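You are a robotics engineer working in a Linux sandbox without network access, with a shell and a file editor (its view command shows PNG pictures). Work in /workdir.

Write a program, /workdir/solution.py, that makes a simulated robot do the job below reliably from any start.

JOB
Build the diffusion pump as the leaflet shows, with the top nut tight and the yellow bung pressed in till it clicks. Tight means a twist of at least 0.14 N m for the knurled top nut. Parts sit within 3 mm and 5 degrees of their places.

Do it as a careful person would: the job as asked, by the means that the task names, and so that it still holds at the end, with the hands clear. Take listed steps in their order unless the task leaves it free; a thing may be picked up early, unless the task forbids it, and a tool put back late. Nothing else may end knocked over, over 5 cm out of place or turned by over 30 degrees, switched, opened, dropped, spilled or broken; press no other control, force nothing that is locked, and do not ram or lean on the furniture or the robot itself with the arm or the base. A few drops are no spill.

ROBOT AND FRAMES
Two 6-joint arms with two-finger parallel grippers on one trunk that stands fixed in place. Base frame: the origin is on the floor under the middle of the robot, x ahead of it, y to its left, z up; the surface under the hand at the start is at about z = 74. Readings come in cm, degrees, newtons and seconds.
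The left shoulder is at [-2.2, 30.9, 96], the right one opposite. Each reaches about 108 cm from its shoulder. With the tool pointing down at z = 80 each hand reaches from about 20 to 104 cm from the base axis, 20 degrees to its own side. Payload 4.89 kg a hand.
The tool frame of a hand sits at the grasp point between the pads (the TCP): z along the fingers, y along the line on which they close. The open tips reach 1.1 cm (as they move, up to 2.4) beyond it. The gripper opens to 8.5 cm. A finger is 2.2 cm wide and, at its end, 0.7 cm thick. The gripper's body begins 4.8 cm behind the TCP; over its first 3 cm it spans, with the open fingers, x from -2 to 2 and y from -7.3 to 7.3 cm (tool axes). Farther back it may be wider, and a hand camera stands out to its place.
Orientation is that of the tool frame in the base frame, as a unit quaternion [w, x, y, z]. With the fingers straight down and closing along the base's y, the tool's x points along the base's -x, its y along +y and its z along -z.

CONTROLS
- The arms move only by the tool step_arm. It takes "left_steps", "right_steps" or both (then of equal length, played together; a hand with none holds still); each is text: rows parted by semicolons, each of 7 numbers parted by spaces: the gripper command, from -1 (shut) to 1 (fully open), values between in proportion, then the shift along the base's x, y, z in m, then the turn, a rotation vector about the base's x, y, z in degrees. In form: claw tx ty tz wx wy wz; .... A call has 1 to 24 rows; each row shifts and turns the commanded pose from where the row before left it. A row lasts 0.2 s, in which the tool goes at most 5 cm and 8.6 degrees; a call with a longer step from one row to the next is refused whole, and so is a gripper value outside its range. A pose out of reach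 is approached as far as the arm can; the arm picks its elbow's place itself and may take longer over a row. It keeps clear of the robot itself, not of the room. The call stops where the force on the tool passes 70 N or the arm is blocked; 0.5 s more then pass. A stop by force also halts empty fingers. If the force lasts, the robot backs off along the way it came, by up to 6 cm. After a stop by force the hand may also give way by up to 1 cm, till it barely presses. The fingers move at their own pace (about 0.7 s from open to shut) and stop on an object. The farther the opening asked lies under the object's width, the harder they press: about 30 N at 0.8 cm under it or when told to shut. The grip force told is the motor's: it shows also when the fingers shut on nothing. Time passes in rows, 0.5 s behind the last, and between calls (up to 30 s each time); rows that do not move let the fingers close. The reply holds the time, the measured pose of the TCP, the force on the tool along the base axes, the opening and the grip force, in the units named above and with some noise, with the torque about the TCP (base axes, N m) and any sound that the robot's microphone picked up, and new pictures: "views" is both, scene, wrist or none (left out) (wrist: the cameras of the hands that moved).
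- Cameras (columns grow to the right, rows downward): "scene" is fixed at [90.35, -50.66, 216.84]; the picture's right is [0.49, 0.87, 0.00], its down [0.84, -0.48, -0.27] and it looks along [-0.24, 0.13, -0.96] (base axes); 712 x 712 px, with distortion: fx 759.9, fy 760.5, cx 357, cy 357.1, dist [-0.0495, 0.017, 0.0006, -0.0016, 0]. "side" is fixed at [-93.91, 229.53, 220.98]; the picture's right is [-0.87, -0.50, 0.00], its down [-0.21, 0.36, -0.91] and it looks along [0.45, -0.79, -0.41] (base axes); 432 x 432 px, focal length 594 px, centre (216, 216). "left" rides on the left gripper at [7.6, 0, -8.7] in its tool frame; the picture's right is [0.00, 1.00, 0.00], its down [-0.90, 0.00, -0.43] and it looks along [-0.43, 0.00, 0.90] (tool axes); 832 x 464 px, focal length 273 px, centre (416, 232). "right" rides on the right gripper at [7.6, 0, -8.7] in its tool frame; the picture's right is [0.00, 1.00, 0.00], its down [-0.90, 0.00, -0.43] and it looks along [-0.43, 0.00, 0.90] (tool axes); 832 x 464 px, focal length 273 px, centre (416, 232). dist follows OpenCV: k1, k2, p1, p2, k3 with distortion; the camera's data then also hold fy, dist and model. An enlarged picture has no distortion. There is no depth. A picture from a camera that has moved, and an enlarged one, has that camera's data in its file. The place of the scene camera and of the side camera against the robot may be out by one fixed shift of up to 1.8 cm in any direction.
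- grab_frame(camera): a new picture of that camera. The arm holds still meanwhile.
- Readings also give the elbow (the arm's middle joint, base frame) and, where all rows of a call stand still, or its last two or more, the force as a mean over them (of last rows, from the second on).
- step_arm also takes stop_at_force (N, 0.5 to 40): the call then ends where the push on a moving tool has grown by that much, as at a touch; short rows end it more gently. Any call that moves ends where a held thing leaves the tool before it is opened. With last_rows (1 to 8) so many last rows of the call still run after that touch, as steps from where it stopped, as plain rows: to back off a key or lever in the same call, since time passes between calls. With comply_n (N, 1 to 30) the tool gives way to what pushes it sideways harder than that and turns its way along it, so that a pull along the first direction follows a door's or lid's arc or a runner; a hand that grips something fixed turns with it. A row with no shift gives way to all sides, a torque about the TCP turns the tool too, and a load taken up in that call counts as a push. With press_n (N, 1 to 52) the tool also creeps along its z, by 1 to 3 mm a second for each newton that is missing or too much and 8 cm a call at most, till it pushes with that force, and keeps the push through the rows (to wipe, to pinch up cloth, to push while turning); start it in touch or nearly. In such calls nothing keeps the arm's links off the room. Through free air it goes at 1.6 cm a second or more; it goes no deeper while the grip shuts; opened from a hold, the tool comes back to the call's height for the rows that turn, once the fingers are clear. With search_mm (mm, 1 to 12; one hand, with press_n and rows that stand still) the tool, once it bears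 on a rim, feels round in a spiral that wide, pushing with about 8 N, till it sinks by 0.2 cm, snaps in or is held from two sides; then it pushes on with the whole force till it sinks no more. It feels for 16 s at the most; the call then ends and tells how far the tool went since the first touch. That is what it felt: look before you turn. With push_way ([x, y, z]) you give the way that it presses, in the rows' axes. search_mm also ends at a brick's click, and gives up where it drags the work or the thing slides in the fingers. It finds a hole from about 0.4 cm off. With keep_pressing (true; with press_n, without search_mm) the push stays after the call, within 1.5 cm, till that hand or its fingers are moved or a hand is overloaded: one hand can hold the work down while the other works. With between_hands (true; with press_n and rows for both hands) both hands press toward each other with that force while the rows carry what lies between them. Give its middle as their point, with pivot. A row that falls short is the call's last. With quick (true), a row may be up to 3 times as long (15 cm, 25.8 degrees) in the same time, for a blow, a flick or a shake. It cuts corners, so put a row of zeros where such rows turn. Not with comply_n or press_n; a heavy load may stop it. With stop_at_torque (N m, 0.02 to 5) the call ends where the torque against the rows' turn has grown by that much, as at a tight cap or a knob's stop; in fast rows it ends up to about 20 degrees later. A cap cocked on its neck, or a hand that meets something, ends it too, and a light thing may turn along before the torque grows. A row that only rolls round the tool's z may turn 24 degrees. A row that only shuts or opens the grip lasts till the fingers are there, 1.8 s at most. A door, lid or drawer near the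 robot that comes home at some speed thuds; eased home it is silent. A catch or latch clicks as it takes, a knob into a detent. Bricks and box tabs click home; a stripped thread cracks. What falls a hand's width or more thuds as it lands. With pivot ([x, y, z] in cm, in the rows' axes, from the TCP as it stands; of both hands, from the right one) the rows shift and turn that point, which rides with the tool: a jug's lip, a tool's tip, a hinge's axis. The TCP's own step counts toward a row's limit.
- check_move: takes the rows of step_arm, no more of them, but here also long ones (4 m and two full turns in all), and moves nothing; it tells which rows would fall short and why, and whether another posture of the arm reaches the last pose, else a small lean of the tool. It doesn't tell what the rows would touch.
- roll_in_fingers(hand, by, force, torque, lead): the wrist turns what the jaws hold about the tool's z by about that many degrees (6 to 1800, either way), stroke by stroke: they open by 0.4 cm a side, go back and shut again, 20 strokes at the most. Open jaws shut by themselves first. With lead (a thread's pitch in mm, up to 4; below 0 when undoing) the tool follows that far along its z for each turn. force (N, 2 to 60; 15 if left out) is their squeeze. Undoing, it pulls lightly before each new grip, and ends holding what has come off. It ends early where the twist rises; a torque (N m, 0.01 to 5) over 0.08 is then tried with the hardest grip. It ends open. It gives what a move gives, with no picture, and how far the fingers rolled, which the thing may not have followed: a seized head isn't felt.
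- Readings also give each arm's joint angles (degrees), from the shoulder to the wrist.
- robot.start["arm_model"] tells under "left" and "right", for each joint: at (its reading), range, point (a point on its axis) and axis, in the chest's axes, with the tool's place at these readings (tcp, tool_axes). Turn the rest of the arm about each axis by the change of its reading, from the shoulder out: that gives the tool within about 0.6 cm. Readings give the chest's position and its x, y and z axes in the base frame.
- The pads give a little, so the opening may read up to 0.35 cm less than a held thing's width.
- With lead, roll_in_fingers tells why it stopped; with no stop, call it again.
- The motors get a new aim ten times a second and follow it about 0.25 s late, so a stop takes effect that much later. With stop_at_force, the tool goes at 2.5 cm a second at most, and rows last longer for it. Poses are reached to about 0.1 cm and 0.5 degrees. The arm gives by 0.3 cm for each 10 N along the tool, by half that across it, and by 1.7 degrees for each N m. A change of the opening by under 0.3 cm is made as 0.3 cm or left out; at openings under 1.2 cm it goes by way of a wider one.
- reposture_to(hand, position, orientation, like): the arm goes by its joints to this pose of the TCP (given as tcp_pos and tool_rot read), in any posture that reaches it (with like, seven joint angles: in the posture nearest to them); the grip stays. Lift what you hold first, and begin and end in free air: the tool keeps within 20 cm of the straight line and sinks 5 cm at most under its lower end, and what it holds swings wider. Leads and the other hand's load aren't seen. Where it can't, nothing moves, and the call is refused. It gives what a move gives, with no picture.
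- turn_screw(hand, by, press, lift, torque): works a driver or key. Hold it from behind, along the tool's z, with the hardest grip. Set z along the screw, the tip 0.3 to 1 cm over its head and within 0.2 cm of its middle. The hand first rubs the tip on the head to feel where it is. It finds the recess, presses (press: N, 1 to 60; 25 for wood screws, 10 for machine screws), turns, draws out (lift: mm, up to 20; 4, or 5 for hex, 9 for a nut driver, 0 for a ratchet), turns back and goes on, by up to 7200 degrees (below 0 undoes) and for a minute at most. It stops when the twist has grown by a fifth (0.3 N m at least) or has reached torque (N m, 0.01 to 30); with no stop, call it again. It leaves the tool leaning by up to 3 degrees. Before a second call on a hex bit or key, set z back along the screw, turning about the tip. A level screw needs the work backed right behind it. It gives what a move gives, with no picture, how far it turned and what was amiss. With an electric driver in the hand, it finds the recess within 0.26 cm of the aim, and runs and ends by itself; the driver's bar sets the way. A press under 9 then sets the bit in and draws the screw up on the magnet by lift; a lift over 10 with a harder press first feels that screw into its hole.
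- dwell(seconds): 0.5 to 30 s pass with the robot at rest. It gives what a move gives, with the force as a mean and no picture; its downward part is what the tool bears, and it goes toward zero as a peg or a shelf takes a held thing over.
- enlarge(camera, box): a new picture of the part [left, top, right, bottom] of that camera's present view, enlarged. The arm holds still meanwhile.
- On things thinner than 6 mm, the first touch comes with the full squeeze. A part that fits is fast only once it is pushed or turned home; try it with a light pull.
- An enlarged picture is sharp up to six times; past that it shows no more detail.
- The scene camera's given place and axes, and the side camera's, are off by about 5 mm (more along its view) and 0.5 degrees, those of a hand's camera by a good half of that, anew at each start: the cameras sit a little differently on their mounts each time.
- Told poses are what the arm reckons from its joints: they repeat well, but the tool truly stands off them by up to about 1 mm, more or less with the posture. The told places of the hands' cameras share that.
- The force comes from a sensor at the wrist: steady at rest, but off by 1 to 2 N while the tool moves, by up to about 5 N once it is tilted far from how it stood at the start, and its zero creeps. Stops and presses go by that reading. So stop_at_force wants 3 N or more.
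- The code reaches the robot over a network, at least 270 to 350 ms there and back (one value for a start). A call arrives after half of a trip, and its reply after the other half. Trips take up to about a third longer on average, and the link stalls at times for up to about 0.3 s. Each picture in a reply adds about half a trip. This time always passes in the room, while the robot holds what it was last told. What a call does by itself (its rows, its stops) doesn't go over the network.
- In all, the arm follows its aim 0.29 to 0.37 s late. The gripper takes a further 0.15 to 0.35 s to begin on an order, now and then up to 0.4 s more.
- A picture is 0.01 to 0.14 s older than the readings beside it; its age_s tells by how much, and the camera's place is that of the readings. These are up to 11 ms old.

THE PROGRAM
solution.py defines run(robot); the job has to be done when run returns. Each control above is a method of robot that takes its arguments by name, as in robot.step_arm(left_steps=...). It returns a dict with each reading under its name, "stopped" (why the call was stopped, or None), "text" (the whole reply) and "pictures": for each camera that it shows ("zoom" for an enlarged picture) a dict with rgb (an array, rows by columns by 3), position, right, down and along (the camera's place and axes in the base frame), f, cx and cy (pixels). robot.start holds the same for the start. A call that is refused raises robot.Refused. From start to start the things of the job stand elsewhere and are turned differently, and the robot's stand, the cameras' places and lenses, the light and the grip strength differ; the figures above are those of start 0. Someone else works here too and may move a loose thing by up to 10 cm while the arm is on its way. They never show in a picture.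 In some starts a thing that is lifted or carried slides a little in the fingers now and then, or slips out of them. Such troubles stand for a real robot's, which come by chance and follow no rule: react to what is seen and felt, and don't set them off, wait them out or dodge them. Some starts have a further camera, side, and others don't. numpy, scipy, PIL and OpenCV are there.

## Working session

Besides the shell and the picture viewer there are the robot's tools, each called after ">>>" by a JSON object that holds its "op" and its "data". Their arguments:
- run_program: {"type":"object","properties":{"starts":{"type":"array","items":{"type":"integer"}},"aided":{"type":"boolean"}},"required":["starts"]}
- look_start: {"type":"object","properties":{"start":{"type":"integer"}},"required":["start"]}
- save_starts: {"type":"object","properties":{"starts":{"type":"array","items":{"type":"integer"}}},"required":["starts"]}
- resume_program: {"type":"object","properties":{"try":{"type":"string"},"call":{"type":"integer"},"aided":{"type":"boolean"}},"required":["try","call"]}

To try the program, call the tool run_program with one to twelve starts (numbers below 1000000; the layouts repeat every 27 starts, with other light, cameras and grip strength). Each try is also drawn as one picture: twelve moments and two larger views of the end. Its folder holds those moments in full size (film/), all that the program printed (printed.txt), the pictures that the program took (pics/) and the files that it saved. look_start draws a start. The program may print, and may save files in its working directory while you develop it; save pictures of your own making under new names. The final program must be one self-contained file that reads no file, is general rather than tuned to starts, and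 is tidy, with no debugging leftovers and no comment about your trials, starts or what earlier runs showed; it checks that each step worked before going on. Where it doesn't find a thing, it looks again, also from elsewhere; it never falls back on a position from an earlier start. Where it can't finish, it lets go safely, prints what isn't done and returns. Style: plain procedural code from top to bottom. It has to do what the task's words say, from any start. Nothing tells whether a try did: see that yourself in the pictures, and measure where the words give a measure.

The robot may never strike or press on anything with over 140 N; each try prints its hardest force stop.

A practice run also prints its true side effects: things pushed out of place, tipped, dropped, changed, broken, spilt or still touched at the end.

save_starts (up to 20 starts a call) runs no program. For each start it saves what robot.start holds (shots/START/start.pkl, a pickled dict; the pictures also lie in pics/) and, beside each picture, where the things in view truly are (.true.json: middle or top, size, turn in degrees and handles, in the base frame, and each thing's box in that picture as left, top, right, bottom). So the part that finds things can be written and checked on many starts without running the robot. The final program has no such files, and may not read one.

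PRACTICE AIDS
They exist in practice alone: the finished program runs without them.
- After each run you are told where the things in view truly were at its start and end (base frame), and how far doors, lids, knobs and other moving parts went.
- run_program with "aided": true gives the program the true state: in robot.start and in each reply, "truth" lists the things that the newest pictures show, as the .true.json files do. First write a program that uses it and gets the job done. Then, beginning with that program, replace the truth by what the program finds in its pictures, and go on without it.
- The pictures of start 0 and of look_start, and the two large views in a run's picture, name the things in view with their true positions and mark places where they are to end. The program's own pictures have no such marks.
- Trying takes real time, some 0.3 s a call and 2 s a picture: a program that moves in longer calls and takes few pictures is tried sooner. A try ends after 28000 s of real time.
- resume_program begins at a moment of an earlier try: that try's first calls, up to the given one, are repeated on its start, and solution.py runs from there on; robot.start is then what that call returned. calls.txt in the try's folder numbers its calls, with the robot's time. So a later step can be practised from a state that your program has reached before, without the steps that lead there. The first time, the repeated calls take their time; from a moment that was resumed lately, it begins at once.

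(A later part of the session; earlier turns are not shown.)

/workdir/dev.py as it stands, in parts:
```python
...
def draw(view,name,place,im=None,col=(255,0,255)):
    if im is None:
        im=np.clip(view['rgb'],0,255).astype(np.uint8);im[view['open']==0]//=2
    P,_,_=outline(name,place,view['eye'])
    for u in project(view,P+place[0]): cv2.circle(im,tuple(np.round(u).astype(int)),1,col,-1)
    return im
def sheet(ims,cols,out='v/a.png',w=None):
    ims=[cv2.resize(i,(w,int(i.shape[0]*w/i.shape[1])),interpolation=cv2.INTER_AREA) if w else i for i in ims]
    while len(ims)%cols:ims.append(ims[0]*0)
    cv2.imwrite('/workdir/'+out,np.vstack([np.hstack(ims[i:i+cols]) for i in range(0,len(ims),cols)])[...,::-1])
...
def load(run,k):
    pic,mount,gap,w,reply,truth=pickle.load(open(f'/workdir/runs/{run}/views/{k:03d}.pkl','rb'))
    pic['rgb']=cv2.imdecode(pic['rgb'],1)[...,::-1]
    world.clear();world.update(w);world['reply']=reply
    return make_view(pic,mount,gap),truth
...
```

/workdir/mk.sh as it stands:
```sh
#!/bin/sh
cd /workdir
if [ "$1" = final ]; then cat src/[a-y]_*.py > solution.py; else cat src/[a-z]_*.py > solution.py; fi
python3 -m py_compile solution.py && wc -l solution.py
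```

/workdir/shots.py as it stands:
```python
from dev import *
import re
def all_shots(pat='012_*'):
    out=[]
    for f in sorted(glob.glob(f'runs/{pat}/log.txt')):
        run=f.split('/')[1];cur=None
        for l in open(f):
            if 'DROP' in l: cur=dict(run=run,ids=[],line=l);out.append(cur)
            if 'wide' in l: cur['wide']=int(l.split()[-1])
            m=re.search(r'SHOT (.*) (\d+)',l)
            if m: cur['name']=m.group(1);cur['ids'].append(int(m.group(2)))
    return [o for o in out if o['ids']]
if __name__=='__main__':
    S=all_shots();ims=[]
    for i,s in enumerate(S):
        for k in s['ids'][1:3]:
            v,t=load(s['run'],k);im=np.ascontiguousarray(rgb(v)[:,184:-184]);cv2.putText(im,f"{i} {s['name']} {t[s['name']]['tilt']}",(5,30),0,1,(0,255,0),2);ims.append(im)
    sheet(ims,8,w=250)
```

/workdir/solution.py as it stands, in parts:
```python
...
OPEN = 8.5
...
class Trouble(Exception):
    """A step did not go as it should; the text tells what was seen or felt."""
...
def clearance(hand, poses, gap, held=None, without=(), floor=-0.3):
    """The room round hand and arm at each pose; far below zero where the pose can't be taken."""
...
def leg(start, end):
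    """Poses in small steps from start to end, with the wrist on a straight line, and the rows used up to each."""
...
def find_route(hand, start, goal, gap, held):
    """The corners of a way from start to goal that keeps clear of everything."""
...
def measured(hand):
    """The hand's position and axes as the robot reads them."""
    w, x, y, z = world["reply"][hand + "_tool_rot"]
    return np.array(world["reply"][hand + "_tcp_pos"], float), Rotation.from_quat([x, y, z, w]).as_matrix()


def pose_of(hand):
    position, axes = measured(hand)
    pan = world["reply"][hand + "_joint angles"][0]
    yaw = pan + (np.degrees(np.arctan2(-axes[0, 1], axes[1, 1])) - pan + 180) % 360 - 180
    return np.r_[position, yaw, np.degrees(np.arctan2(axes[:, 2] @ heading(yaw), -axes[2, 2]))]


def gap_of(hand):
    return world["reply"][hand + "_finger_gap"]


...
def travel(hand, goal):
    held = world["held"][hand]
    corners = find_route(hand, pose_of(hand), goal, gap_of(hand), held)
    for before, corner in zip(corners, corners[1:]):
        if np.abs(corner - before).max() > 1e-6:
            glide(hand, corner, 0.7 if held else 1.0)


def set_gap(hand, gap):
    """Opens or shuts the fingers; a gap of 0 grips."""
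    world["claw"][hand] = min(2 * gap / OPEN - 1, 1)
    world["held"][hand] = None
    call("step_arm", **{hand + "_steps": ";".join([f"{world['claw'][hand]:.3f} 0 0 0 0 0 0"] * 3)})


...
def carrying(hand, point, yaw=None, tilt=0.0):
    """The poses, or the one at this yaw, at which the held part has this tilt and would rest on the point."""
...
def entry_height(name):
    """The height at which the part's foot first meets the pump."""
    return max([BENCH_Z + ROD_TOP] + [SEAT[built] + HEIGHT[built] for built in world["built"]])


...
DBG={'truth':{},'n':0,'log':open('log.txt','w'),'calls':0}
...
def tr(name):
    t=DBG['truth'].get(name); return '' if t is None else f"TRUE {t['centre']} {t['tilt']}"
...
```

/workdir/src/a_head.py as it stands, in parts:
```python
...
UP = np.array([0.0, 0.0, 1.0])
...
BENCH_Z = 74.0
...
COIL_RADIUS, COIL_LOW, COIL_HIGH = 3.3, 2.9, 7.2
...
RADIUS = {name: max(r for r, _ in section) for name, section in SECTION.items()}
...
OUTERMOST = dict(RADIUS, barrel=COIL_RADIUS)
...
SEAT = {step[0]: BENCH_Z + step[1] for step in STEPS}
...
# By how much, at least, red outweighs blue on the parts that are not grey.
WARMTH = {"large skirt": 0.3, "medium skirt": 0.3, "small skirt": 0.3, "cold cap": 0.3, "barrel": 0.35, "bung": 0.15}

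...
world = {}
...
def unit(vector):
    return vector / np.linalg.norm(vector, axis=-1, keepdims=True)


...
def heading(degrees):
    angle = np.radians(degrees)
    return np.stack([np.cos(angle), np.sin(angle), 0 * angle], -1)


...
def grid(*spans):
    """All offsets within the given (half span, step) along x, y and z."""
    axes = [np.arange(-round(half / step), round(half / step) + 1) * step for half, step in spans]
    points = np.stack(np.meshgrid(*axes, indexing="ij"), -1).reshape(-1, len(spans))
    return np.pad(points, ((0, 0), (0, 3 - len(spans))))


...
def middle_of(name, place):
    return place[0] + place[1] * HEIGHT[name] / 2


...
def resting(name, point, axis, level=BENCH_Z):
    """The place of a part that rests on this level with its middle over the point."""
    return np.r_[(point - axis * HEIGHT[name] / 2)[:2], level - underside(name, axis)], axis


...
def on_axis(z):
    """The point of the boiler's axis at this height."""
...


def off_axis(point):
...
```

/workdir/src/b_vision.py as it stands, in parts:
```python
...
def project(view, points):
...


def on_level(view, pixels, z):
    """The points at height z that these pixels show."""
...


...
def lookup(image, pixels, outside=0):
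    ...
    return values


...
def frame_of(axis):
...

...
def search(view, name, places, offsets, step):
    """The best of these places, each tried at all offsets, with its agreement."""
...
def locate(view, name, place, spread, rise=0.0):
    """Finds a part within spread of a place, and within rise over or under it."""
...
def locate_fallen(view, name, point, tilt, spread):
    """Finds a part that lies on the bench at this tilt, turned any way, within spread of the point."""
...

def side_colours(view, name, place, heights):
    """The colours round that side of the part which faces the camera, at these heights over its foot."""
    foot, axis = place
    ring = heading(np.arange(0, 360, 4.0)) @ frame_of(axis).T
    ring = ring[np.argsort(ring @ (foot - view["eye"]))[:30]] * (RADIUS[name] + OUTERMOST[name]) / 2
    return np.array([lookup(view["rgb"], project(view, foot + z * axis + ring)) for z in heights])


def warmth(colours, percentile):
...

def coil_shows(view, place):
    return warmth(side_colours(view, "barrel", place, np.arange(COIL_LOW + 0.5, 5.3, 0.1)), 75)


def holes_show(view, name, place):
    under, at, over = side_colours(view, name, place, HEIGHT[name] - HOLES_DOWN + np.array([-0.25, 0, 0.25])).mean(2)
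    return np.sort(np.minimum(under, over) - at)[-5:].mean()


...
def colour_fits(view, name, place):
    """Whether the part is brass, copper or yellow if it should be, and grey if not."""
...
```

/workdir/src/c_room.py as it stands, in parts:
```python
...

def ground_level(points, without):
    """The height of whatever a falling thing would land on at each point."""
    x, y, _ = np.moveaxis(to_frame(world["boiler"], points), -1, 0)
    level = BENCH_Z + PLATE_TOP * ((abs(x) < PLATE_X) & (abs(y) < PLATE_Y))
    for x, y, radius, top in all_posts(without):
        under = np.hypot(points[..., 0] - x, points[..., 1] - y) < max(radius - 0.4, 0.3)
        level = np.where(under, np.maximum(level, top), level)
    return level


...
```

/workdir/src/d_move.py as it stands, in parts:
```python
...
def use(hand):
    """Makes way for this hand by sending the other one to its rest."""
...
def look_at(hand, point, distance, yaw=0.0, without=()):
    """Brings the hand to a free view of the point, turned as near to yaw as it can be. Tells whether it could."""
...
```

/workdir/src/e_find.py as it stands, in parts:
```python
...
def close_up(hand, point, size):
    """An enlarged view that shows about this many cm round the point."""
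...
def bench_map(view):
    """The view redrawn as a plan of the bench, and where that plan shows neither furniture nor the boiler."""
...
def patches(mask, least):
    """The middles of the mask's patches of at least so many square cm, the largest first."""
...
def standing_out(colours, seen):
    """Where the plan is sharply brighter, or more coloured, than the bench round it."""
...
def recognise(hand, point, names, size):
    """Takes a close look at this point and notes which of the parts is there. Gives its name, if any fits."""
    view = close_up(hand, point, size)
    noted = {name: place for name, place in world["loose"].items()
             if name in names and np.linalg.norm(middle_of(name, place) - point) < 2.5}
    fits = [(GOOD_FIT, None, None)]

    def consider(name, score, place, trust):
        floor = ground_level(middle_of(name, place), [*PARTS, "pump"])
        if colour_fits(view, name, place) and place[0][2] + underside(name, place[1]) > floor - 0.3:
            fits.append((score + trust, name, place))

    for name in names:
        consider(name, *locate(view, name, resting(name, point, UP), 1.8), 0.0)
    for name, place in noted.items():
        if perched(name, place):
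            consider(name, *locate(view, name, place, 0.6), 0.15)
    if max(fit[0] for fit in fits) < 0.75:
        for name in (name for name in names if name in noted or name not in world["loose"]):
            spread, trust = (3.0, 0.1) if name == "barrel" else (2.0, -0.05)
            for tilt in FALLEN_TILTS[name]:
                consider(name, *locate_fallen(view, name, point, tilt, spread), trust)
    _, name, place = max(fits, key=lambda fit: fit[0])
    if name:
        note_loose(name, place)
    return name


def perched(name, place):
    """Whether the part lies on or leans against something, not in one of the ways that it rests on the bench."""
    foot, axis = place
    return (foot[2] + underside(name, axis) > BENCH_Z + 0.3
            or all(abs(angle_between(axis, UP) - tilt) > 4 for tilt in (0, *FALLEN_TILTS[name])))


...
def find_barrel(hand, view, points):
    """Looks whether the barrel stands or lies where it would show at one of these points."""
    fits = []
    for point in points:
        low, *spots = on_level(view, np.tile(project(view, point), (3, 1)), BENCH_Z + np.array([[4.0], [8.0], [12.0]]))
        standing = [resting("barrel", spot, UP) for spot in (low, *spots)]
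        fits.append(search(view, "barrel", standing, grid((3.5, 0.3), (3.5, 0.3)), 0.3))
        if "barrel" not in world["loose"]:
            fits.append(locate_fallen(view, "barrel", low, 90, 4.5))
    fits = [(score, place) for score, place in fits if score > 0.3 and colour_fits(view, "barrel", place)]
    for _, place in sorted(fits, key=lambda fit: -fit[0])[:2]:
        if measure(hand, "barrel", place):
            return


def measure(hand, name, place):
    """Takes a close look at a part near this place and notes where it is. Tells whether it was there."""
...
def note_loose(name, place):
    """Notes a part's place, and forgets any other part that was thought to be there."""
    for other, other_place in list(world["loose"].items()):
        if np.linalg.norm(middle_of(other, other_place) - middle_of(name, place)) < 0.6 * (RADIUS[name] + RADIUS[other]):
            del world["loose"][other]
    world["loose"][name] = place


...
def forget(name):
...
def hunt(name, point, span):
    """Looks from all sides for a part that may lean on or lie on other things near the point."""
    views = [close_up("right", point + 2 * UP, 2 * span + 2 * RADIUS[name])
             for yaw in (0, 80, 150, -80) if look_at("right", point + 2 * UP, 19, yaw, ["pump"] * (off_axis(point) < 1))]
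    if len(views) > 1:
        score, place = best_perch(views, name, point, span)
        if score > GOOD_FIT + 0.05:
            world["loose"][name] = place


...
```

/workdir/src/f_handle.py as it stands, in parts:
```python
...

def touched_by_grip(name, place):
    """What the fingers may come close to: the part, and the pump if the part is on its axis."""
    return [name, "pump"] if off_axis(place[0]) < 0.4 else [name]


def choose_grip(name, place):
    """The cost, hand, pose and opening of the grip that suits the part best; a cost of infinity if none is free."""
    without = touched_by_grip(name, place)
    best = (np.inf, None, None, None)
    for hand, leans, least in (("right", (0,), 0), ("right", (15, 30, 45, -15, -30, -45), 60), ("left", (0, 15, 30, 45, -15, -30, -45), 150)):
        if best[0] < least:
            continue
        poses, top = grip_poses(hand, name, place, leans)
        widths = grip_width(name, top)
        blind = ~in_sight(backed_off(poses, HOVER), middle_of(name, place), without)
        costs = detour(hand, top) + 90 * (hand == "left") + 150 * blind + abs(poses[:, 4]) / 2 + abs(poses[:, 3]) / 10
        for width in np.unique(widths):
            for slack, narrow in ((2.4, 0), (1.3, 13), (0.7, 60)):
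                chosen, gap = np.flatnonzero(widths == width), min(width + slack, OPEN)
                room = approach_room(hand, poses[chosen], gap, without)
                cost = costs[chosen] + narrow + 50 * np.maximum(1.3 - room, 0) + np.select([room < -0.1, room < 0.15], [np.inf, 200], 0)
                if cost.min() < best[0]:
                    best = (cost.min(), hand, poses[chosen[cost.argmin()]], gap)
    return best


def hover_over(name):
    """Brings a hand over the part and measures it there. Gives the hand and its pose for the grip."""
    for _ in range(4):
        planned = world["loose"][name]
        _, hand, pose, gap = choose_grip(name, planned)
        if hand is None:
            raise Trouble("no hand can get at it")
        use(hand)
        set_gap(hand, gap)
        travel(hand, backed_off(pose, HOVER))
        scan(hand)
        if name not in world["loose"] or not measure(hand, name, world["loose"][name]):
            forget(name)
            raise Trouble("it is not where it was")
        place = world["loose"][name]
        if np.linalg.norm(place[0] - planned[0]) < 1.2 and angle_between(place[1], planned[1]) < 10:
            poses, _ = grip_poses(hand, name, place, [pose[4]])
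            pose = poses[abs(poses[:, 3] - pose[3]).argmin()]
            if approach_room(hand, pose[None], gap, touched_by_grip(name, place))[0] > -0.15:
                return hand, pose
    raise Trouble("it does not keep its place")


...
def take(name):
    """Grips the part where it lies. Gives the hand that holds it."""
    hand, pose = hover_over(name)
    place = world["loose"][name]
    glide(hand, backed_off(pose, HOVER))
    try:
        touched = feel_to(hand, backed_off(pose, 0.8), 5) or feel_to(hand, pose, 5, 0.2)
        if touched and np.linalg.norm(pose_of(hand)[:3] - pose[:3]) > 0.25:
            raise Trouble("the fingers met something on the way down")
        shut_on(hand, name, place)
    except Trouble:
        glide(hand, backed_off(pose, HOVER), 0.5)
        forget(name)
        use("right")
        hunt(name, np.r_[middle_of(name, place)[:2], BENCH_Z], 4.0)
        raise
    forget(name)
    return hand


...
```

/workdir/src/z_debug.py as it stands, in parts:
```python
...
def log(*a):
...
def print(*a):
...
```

```bash
cd /workdir; cat > sub.py <<'EOF'
def sub(f,a,b):
    f='/workdir/src/'+f;s=open(f).read(); assert s.count(a)==1,(f,a,s.count(a)); open(f,'w').write(s.replace(a,b))
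def replace_def(f,name,nxt,new):
    f='/workdir/src/'+f;s=open(f).read();i=s.index('def '+name+'(');j=s.index('def '+nxt+'(') if nxt else len(s)
    open(f,'w').write(s[:i]+new.strip('\n')+('\n\n\n' if nxt else '\n')+s[j:])
EOF
python3 - <<'EOF'
from sub import *
sub('e_find.py','''    views = [close_up("right", point + 2 * UP, 2 * span + 2 * RADIUS[name])
             for yaw in (0, 80, 150, -80) if look_at("right", point + 2 * UP, 19, yaw, ["pump"] * (off_axis(point) < 1))]
''','''    use("right")
    views = [close_up("right", point + 2 * UP, 2 * span + 2 * RADIUS[name])
             for yaw in (0, 80, 150, -80) if look_at("right", point + 2 * UP, 19, yaw, at_hand(name, point))]
''')
sub('f_handle.py','''def touched_by_grip(name, place):
    """What the fingers may come close to: the part, and the pump if the part is on its axis."""
    return [name, "pump"] if off_axis(place[0]) < 0.4 else [name]


''','')
sub('f_handle.py','without = touched_by_grip(name, place)','without = at_hand(name, place[0])')
sub('f_handle.py','touched_by_grip(name, place))[0]','at_hand(name, place[0]))[0]')
sub('c_room.py','def ground_level(','''def at_hand(name, point):
    """What is no obstacle when a part at this point is looked at or gripped: itself, and the pump if it is on its axis."""
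    return [name, "pump"] if off_axis(point) < 0.4 else [name]


def ground_level(''')
sub('f_handle.py','''        forget(name)
        use("right")
        hunt(name, np.r_[middle_of(name, place)[:2], BENCH_Z], 4.0)
        raise
''','''        if measure(hand, name, place):
            hunt(name, np.r_[middle_of(name, place)[:2], BENCH_Z], 3.0)
        else:
            forget(name)
        raise
''')
EOF
./mk.sh; grep -h recognise runs/013_start5/log.txt runs/013_start11/log.txt | grep -v None | cut -c1-200 | awk '{print}' | head -60; grep -h "seat splash" runs/013_start5/log.txt
```

```text
1659 solution.py
[19 36]   recognise right [ 79.55 -28.72  80.2 ] barrel v10 barrel:0.74 barrel:0.68 barrel:0.68 [ 79.73 -28.71  80.2 ] [0. 0. 1.] TRUE [79.8, -28.8, 80.2] 0
[20 36]   recognise right [ 81.67 -44.29  75.2 ] bung v11 bung:0.83 top nut:0.45 small skirt:0.31 [ 81.82 -44.34  75.2 ] [0. 0. 1.] TRUE [81.8, -44.4, 75.2] 0
[21 36]   recognise right [ 66.76 -21.55  75.2 ] large skirt v12 large skirt:0.86 top nut:0.27 splash plate:0.27 [ 66.8  -21.41  74.75] [0. 0. 1.] TRUE [66.9, -21.5, 74.7] 0
[22 36]   recognise right [59.61 -9.21 75.2 ] splash plate v13 splash plate:0.8 small chimney:0.4 top nut:0.39 [59.55 -9.05 74.45] [0. 0. 1.] TRUE [59.7, -9.1, 74.4] 0
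[23 36]   recognise right [ 80.75 -56.97  75.2 ] medium skirt v14 medium skirt:0.86 small chimney:0.49 small skirt:0.43 [ 81.03 -57.33  74.75] [0. 0. 1.] TRUE [80.9, -57.4, 74.7] 0
[24 36]   recognise right [ 77.18 -16.49  75.2 ] large chimney v15 large chimney:0.75 medium skirt:0.43 top nut:0.32 [ 76.71 -17.1   75.2 ] [0. 0. 1.] TRUE [76.8, -17.2, 75.2] 0
[25 36]   recognise right [ 80.97 -70.37  75.2 ] cold cap v16 cold cap:0.86 small skirt:0.36 top nut:0.19 [ 81.11 -70.58  74.8 ] [0. 0. 1.] TRUE [81.0, -70.6, 74.8] 0
[26 36]   recognise right [ 60.57 -43.24  75.2 ] small skirt v17 small skirt:0.89 small chimney:0.59 medium skirt:0.43 [ 60.55 -43.37  74.75] [0. 0. 1.] TRUE [60.5, -43.4, 74.7] 0
[27 36]   recognise right [ 53.33 -28.14  75.2 ] medium chimney v18 medium chimney:0.65 top nut:0.52 small chimney:0.52 [ 53.48 -28.03  75.1 ] [0. 0. 1.] TRUE [53.5, -28.0, 75.1] 0
[28 36]   recognise right [ 73.88 -56.49  75.2 ] top nut v19 top nut:0.73 small chimney:0.34 top nut:0.33 [ 73.92 -56.53  74.6 ] [0. 0. 1.] TRUE [73.8, -56.6, 74.6] 0
[29 36]   recognise right [ 83.62 -16.35  75.2 ] small chimney v20 small chimney:0.76 small skirt:0.37 top nut:0.35 [ 83.18 -16.72  75.  ] [0. 0. 1.] TRUE [83.2, -16.9, 75.0] 0
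[35 55]   recognise right [59.55 -9.05 74.45] splash plate v24 splash plate:0.75 top nut:0.28 small chimney:0.27 [59.63 -9.11 74.45] [0. 0. 1.] TRUE [59.7, -9.1, 74.4] 0
[61 110]   recognise right [ 76.71 -17.1   75.2 ] large chimney v30 large chimney:0.76 cold cap:0.27 medium chimney:0.26 [ 76.72 -17.22  75.2 ] [0. 0. 1.] TRUE [76.8, -17.2, 75.2] 0
[83 155]   recognise right [ 66.8  -21.41  74.75] large skirt v34 large skirt:0.85 top nut:0.3 small chimney:0.28 [ 66.83 -21.46  74.75] [0. 0. 1.] TRUE [66.9, -21.5, 74.7] 0
[105 200]   recognise right [ 53.48 -28.03  75.1 ] medium chimney v38 medium chimney:0.73 medium chimney:0.38 top nut:0.25 [ 53.48 -28.03  75.1 ] [0. 0. 1.] TRUE [53.5, -28.0, 75.1] 0
[125 243]   recognise right [ 81.03 -57.33  74.75] medium skirt v42 medium skirt:0.84 small chimney:0.47 small skirt:0.43 [ 80.95 -57.38  74.75] [0. 0. 1.] TRUE [80.9, -57.4, 74.7] 0
[147 288]   recognise right [ 83.18 -16.72  75.  ] small chimney v46 small chimney:0.66 small skirt:0.28 top nut:0.24 [ 83.16 -16.86  75.  ] [0. 0. 1.] TRUE [83.2, -16.9, 75.0] 0
[169 332]   recognise right [ 60.55 -43.37  74.75] small skirt v50 small skirt:0.91 cold cap:0.45 top nut:0.25 [ 60.5  -43.37  74.75] [0. 0. 1.] TRUE [60.5, -43.4, 74.7] 0
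[177 347]   recognise right [ 60.28 -43.14  75.2 ] small skirt v52 small skirt:0.88 cold cap:0.3 top nut:0.25 [ 60.41 -43.18  74.75] [0. 0. 1.] TRUE [60.4, -43.2, 74.7] 0
[181 353]   recognise right [ 60.41 -43.18  74.75] small skirt v54 small skirt:0.92 cold cap:0.47 top nut:0.25 [ 60.38 -43.2   74.75] [0. 0. 1.] TRUE [60.4, -43.2, 74.7] 0
[203 396]   recognise right [ 73.92 -56.53  74.6 ] top nut v58 top nut:0.65 top nut:0.2 bung:0.18 [ 73.83 -56.52  74.6 ] [0. 0. 1.] TRUE [73.8, -56.6, 74.6] 0
[228 601]   recognise right [ 81.11 -70.58  74.8 ] cold cap v63 cold cap:0.91 bung:0.12 [ 80.97 -70.6   74.8 ] [0. 0. 1.] TRUE [81.0, -70.6, 74.8] 0
[249 643]   recognise right [ 79.73 -28.71  80.2 ] barrel v67 barrel:0.83 [ 79.73 -28.78  80.2 ] [0. 0. 1.] TRUE [79.8, -28.8, 80.2] 0
[272 690]   recognise right [ 81.82 -44.34  75.2 ] bung v71 bung:0.86 [ 81.75 -44.41  75.2 ] [0. 0. 1.] TRUE [81.8, -44.4, 75.2] 0
[19 36]   recognise right [90.05 -2.46 77.3 ] barrel v10 barrel:0.56 barrel:0.54 barrel:0.51 [89.82 -3.28 77.3 ] [ 0.76 -0.65  0.  ] TRUE [87.0, -1.7, 80.2] 0
[20 36]   recognise right [ 67.46 -58.46  75.2 ] bung v11 bung:0.86 small skirt:0.33 cold cap:0.3 [ 67.52 -58.7   75.2 ] [0. 0. 1.] TRUE [67.5, -58.7, 75.2] 0
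[21 36]   recognise right [ 76.43 -56.36  75.2 ] large skirt v12 large skirt:0.87 top nut:0.34 large chimney:0.32 [ 76.68 -56.8   74.75] [0. 0. 1.] TRUE [76.6, -56.8, 74.7] 0
[22 36]   recognise right [ 59.23 -10.72  75.2 ] splash plate v13 splash plate:0.87 top nut:0.38 small chimney:0.38 [ 59.25 -10.56  74.45] [0. 0. 1.] TRUE [59.3, -10.6, 74.4] 0
[23 36]   recognise right [69.84 -9.67 75.2 ] large chimney v14 large chimney:0.76 medium skirt:0.41 top nut:0.31 [ 69.44 -10.33  75.2 ] [0. 0. 1.] TRUE [69.5, -10.4, 75.2] 0
[24 36]   recognise right [ 53.97 -56.51  75.2 ] medium skirt v15 medium skirt:0.87 small chimney:0.49 small skirt:0.46 [ 53.92 -56.92  74.75] [0. 0. 1.] TRUE [53.9, -56.9, 74.7] 0
[25 36]   recognise right [ 71.91 -16.98  75.2 ] small skirt v16 small skirt:0.89 small chimney:0.61 medium skirt:0.46 [ 72.16 -16.76  74.75] [0. 0. 1.] TRUE [72.2, -16.8, 74.7] 0
[26 36]   recognise right [ 67.07 -17.86  75.2 ] medium chimney v17 medium chimney:0.73 small chimney:0.43 top nut:0.41 [ 66.81 -18.19  75.1 ] [0. 0. 1.] TRUE [66.9, -18.2, 75.1] 0
[28 36]   recognise right [ 67.39 -65.96  75.2 ] top nut v19 top nut:0.74 top nut:0.43 small chimney:0.38 [ 67.4  -66.04  74.6 ] [0. 0. 1.] TRUE [67.3, -66.0, 74.6] 0
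[29 36]   recognise right [ 55.21 -19.77  75.2 ] small chimney v20 small chimney:0.64 small skirt:0.36 medium skirt:0.32 [ 55.26 -20.04  75.  ] [0. 0. 1.] TRUE [55.3, -20.0, 75.0] 0
[35 58]   recognise right [87.05 -1.57 80.2 ] barrel v24 barrel:0.85 [87.03 -1.61 80.2 ] [0. 0. 1.] TRUE [87.0, -1.7, 80.2] 0
[36 58]   recognise right [ 53.63 -29.55  75.2 ] cold cap v25 cold cap:0.84 small skirt:0.3 large chimney:0.18 [ 53.59 -29.7   74.8 ] [0. 0. 1.] TRUE [53.5, -29.6, 74.8] 0
[40 65]   recognise right [ 59.25 -10.56  74.45] splash plate v27 splash plate:0.77 top nut:0.31 small chimney:0.29 [ 59.28 -10.57  74.45] [0. 0. 1.] TRUE [59.3, -10.6, 74.4] 0
[48 81]   recognise right [ 59.27 -10.63  75.2 ] splash plate v29 splash plate:0.76 large skirt:0.38 top nut:0.28 [ 59.31 -10.63  74.45] [0. 0. 1.] TRUE [59.3, -10.6, 74.4] 0
[52 88]   recognise right [ 59.31 -10.63  74.45] splash plate v31 splash plate:0.78 top nut:0.32 small chimney:0.31 [ 59.27 -10.65  74.45] [0. 0. 1.] TRUE [59.3, -10.6, 74.4] 0
[73 132]   recognise right [ 69.44 -10.33  75.2 ] large chimney v35 large chimney:0.78 small chimney:0.31 medium chimney:0.3 [ 69.44 -10.36  75.2 ] [0. 0. 1.] TRUE [69.5, -10.4, 75.2] 0
[95 178]   recognise right [ 76.68 -56.8   74.75] large skirt v39 large skirt:0.84 small chimney:0.27 top nut:0.26 [ 76.58 -56.8   74.75] [0. 0. 1.] TRUE [76.6, -56.8, 74.7] 0
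[104 195]   recognise right [ 76.87 -60.16  75.2 ] large skirt v41 large skirt:0.85 top nut:0.28 small chimney:0.25 [ 76.93 -60.2   74.75] [0. 0. 1.] TRUE [77.0, -60.2, 74.7] 0
[108 201]   recognise right [ 76.93 -60.2   74.75] large skirt v43 large skirt:0.82 top nut:0.3 small skirt:0.27 [ 76.92 -60.18  74.75] [0. 0. 1.] TRUE [77.0, -60.2, 74.7] 0
[52 96]   seat splash plate None 0.35 v26  TRUE [71.6, -35.9, 77.8] 0
[54 98]   seat splash plate None 0.41 v27  TRUE [71.6, -35.9, 77.8] 0
[56 102]   seat splash plate 0.05 0.53 v28  TRUE [71.6, -35.9, 77.8] 0
```

```bash
cd /workdir; cat > t19.py <<'EOF'
from dev import *
import dev
v,t=load('013_start11',9);c=np.array(t['barrel']['centre'])
colours,seen=bench_map(v);marked=standing_out(colours,seen);pts=patches(marked,.9)
for point in pts:
    low,*spots=on_level(v,np.tile(project(v,point),(3,1)),BENCH_Z+np.array([[4.0],[8.0],[12.0]]))
    a=search(v,'barrel',[resting('barrel',s,UP) for s in (low,*spots)],grid((3.5,.3),(3.5,.3)),.3);b=locate_fallen(v,'barrel',low,90,4.5)
    print(point,round(a[0],2),middle_of('barrel',a[1]),colour_fits(v,'barrel',a[1]),round(b[0],2),middle_of('barrel',b[1]),colour_fits(v,'barrel',b[1]))
A=draw(v,'barrel',(c-6.2*UP,UP))
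v,t=load('013_start11',10)
print(locate(v,'barrel',(c-6.2*UP,UP),1.8))
B=draw(v,'barrel',(c-6.2*UP,UP));draw(v,'barrel',resting('barrel',np.array([89.82,-3.28,77.3]),np.array([.76,-.65,0])),B,(0,255,0))
sheet([A,B],2)
EOF
python3 t19.py
```

```text
[ 67.476 -58.455  75.2  ] 0.17 [ 64.073 -51.115  80.2  ] False 0.35 [ 69.226 -61.895  77.3  ] False
[87.863  1.662 75.2  ] 0.34 [82.247 -6.405 80.2  ] False 0.51 [88.618 -4.126 77.3  ] True
[ 76.452 -56.333  75.2  ] 0.13 [ 70.421 -50.093  80.2  ] False 0.4 [ 79.574 -59.563  77.3  ] False
[ 59.227 -10.716  75.2  ] 0.11 [ 59.611 -15.694  80.2  ] False 0.19 [ 63.711 -13.839  77.3  ] False
[69.841 -9.666 75.2  ] 0.1 [ 67.285 -19.134  80.2  ] False 0.23 [ 72.044 -11.882  77.3  ] False
[ 53.974 -56.5    75.2  ] 0.11 [ 54.563 -50.534  80.2  ] False 0.24 [ 49.638 -58.261  77.3  ] False
[ 71.937 -17.01   75.2  ] 0.16 [ 66.097 -22.125  80.2  ] False 0.38 [ 66.337 -20.776  77.3  ] False
[ 67.066 -17.872  75.2  ] 0.16 [ 66.072 -22.104  80.2  ] False 0.31 [ 65.237 -19.518  77.3  ] False
[ 53.569 -29.663  75.2  ] 0.24 [ 50.543 -29.451  80.2  ] False 0.48 [ 55.875 -30.928  77.3  ] False
[ 67.393 -65.964  75.2  ] 0.1 [ 66.112 -52.645  80.2  ] False 0.34 [ 68.567 -62.117  77.3  ] False
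[ 55.214 -19.768  75.2  ] 0.19 [ 52.508 -24.04   80.2  ] False 0.26 [ 58.636 -25.624  77.3  ] False
[92.542  3.095 75.2  ] 0.33 [82.2   -6.605 80.2  ] False 0.53 [88.71  -4.013 77.3  ] True
(np.float64(0.13496259107672348), (array([86.989, -1.527, 74.   ]), array([0., 0., 1.])))
```

View /workdir/v/a.png

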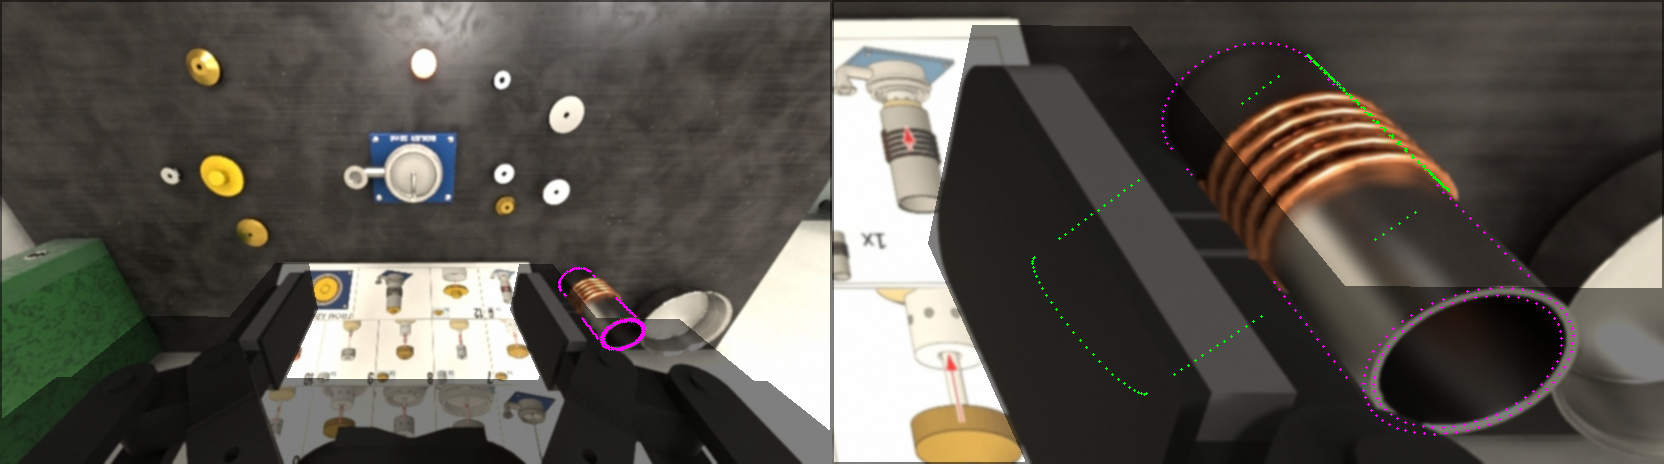

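```bash
cd /workdir; cat > t19.py <<'EOF'
from shots import *
def sect(v,pl):
    c=side_colours(v,'barrel',pl,np.arange(COIL_LOW+.5,COIL_HIGH-.4,.1))
    foot,axis=pl;ring=heading(np.arange(0,360,4.0))@frame_of(axis).T;ring=ring[np.argsort(ring@(foot-v['eye']))[:30]]
    side=ring@np.cross(axis,foot-v['eye'])>0
    n=len(c)//2
    return np.array([warmth(c[a:b][:,side==s],75) for a,b in((0,n),(n,None)) for s in(True,False)]).round(2)
S=all_shots()
for i,s in enumerate(S):
    if s['name']!='barrel':continue
    for k in [s['wide']]+s['ids']:
        v,t=load(s['run'],k);c=np.array(t['barrel']['centre'])
        sc,pl=locate_fallen(v,'barrel',c+[.5,.5,0],90,3.0)
        print(i,k,t['barrel']['tilt'],round(sc,2),(middle_of('barrel',pl)-c).round(1),round(coil_shows(v,pl),2),sect(v,pl))
v,t=load('013_start11',10);pl=resting('barrel',np.array([89.82,-3.28,77.3]),np.array([.76,-.65,0]));print('false',coil_shows(v,pl),sect(v,pl))
for f in sorted(glob.glob('runs/01[013]_*/log.txt')):
    run=f.split('/')[1]
    for l in open(f):
        m=re.search(r'recognise.* barrel v(\d+) barrel:([\d.]+)',l)
        if m:
            v,t=load(run,int(m[1]));c=np.array(t['barrel']['centre']);sc,pl=locate(v,'barrel',(c-6.2*UP,UP),1.0)
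            print(run,m[1],round(sc,2),round(coil_shows(v,pl),2),sect(v,pl))
EOF
python3 t19.py
```

```text
4 69 90 0.67 [0.1 0.4 0. ] 0.45 [0.44 0.52 0.42 0.45]
4 70 90 0.48 [ 0. -0.  0.] 0.54 [0.58 0.47 0.57 0.5 ]
4 71 90 0.58 [-0.1 -0.1  0. ] 0.57 [0.62 0.5  0.59 0.5 ]
4 72 90 0.64 [-0.   0.2  0. ] 0.57 [0.55 0.59 0.53 0.58]
4 73 90 0.51 [0.  0.1 0. ] 0.62 [0.64 0.6  0.61 0.56]
7 57 90 0.68 [-0.3  0.   0. ] 0.34 [0.35 0.32 0.34 0.35]
7 58 90 0.66 [0.1 0.  0. ] 0.51 [0.47 0.51 0.49 0.52]
7 59 90 0.7 [-0.  0.  0.] 0.53 [0.53 0.52 0.54 0.54]
7 60 90 0.69 [-0.1  0.1  0. ] 0.52 [0.45 0.54 0.41 0.54]
7 61 90 0.4 [-0.1  0.1  0. ] 0.52 [0.5  0.52 0.52 0.52]
19 66 90 0.76 [-0.1 -0.1  0. ] 0.47 [0.47 0.47 0.44 0.46]
19 67 90 0.71 [ 0.  -0.1  0. ] 0.56 [0.55 0.59 0.53 0.58]
19 68 90 0.7 [-0.  -0.2  0. ] 0.62 [0.63 0.63 0.63 0.63]
19 69 90 0.61 [-0.1 -0.1  0. ] 0.64 [0.65 0.64 0.63 0.64]
19 70 90 0.6 [-0.2 -0.1  0. ] 0.63 [0.64 0.61 0.63 0.6 ]
22 54 90 0.57 [-0.1 -0.3  0. ] 0.58 [0.6  0.55 0.62 0.46]
22 55 90 0.58 [ 0. -0.  0.] 0.6 [0.61 0.59 0.61 0.58]
22 56 90 0.61 [-0. -0.  0.] 0.54 [0.6  0.51 0.59 0.5 ]
22 57 90 0.57 [-0.1  0.   0. ] 0.54 [0.52 0.59 0.53 0.55]
22 58 90 0.63 [-0.1 -0.   0. ] 0.63 [0.64 0.62 0.62 0.59]
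false 0.6486227 [0.61 0.67 0.56 0.26]
010_start1 10 0.88 0.63 [0.63 0.63 0.59 0.63]
010_start1 65 0.85 0.64 [0.63 0.64 0.61 0.6 ]
010_start10 25 0.9 0.67 [0.66 0.68 0.64 0.69]
010_start3 10 0.86 0.65 [0.63 0.66 0.65 0.63]
010_start3 74 0.84 0.67 [0.66 0.68 0.55 0.64]
010_start6 10 0.82 0.59 [0.6  0.58 0.56 0.6 ]
010_start6 73 0.88 0.61 [0.52 0.64 0.5  0.65]
010_start6 74 0.86 0.61 [0.53 0.64 0.5  0.64]
010_start6 76 0.84 0.62 [0.6  0.64 0.56 0.61]
010_start7 10 0.72 0.71 [0.67 0.71 0.7  0.7 ]
010_start7 69 0.84 0.67 [0.66 0.68 0.64 0.65]
010_start8 10 0.87 0.65 [0.64 0.64 0.56 0.64]
010_start8 77 0.85 0.65 [0.64 0.66 0.61 0.61]
011_start10 23 0.88 0.67 [0.65 0.69 0.65 0.68]
011_start11 22 0.76 0.68 [0.7  0.66 0.71 0.66]
011_start12 10 0.83 0.68 [0.68 0.67 0.7  0.67]
011_start12 74 0.85 0.61 [0.6  0.63 0.55 0.56]
011_start13 10 0.82 0.63 [0.59 0.64 0.59 0.61]
011_start13 95 0.84 0.61 [0.6  0.61 0.59 0.59]
011_start2 10 0.7 0.6 [0.52 0.63 0.55 0.62]
011_start2 62 0.85 0.58 [0.57 0.58 0.49 0.53]
011_start27 10 0.89 0.66 [0.61 0.67 0.65 0.65]
011_start27 81 0.85 0.62 [0.61 0.63 0.59 0.6 ]
011_start28 10 0.88 0.65 [0.66 0.65 0.62 0.65]
011_start28 47 0.69 0.7 [0.7  0.7  0.69 0.7 ]
011_start28 72 0.85 0.64 [0.65 0.63 0.64 0.62]
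011_start30 10 0.85 0.63 [0.62 0.63 0.63 0.59]
011_start30 73 0.84 0.65 [0.64 0.66 0.5  0.6 ]
011_start35 10 0.87 0.63 [0.63 0.62 0.57 0.63]
011_start35 85 0.85 0.62 [0.6  0.63 0.59 0.59]
011_start4 10 0.79 0.63 [0.51 0.67 0.53 0.65]
011_start4 74 0.83 0.62 [0.62 0.63 0.54 0.59]
011_start5 10 0.71 0.62 [0.5  0.63 0.55 0.63]
011_start9 10 0.86 0.62 [0.62 0.61 0.59 0.62]
011_start9 72 0.83 0.62 [0.61 0.63 0.54 0.59]
013_start10 27 0.9 0.66 [0.64 0.68 0.65 0.68]
013_start11 10 0.14 0.69 [0.7  0.69 0.73 0.69]
013_start11 24 0.83 0.68 [0.67 0.7  0.68 0.69]
013_start5 10 0.73 0.62 [0.51 0.63 0.55 0.63]
013_start5 67 0.82 0.6 [0.61 0.57 0.58 0.6 ]
```

```bash
cd /workdir; python3 - <<'EOF'
from sub import *
replace_def('b_vision.py','side_colours','warmth','''
def side_colours(view, name, place, heights):
    """The colours across that side of the part which faces the camera, at these heights over its foot."""
    foot, axis = place
    facing = unit(np.cross(axis, np.cross(view["eye"] - foot, axis)))
    ring = heading(np.arange(-58, 59, 4.0)) @ [facing, np.cross(axis, facing), axis] * (RADIUS[name] + OUTERMOST[name]) / 2
    return np.array([lookup(view["rgb"], project(view, foot + z * axis + ring)) for z in heights])
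''')
replace_def('b_vision.py','coil_shows','holes_show','''
def coil_shows(view, place):
    """How much like copper the barrel's coil looks in its least likely quarter."""
    colours = side_colours(view, "barrel", place, np.linspace(COIL_LOW + 0.5, COIL_HIGH - 0.5, 34))
    return min(warmth(quarter, 75) for half in np.split(colours, 2) for quarter in np.split(half, 2, axis=1))
''')
sub('a_head.py','"barrel": 0.35','"barrel": 0.3')
sub('e_find.py','''        for name in (name for name in names if name in noted or name not in world["loose"]):
''','''        for name in (name for name in names if name in noted or may_have_fallen(name)):
''')
sub('e_find.py','''        if "barrel" not in world["loose"]:
''','''        if may_have_fallen("barrel"):
''')
sub('e_find.py','''def perched(''','''def may_have_fallen(name):
    return name in world["last seen"] and name not in world["loose"]


def perched(''')
EOF
cat > t19.py <<'EOF'
from shots import *
for f in sorted(glob.glob('runs/01[013]_*/log.txt')):
    run=f.split('/')[1]
    for l in open(f):
        m=re.search(r'seat barrel .* v(\d+) ',l)
        if m:
            v,t=load(run,int(m[1]));print(run,m[1],round(coil_shows(v,(on_axis(SEAT['barrel']),UP)),2),end='; ')
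EOF
python3 t19.py; ./mk.sh
```

```text
010_start1 68 0.6; 010_start3 77 0.6; 010_start6 78 0.55; 010_start7 71 0.64; 010_start8 79 0.63; 011_start12 76 0.58; 011_start13 97 0.58; 011_start2 64 0.49; 011_start27 83 0.56; 011_start28 74 0.61; 011_start30 75 0.58; 011_start35 87 0.58; 011_start4 76 0.57; 011_start9 74 0.54; 013_start5 69 0.5; 1665 solution.py
```

```bash
cd /workdir; python3 - <<'EOF'
from sub import *
sub('e_find.py','''            del world["loose"][other]
''','''            forget(other)
''')
EOF
cat > harness/drop2.py <<'EOF'


# ---- harness: let each part go once on its way to the pump
_lower=lower_on;DROPPED=set();RNG=[]
def lower_on(name):
    if name in DROPPED: return _lower(name)
    DROPPED.add(name);hand='right'
    if not RNG: RNG.append(np.random.default_rng(int(abs(world['boiler'][0])*1000)%9973))
    rng=RNG[0]
    start=pose_of(hand); goal=carrying(hand,on_axis(entry_height(name)+3),0)
    corners=find_route(hand,start,goal,gap_of(hand),world['held'][hand])
    P=np.concatenate([leg(a,b)[0] for a,b in zip(corners,corners[1:])])
    d=np.linalg.norm(P[:,:2]-goal[:2],axis=1)
    want=rng.uniform(5,max(10,d[0]))
    p=P[int(np.argmax(d<=want))].copy()
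    for _ in range(20):
        q=p.copy();q[4]=rng.choice([-1,1])*rng.uniform(35,60)*(.5 if name=='barrel' else 1);q[3]=rng.uniform(-60,60);q[2]=max(q[2],BENCH_Z+(24 if name=='barrel' else 13))
        if clearance(hand,q,gap_of(hand),world['held'][hand])>2: p=q;break
    travel(hand,p);set_gap(hand,OPEN);world['last seen'][name]=measured(hand)[0]
    world['robot'].dwell(seconds=1.5)
    DBG['truth'].pop(name,None);world['robot'].grab_frame(camera='scene')
    log('>> DROP',name,p,tr(name))
    raise Trouble('let go by the harness')
EOF
./mk.sh; cat harness/drop2.py >> solution.py; python3 -m py_compile solution.py
```

```text
1665 solution.py
```

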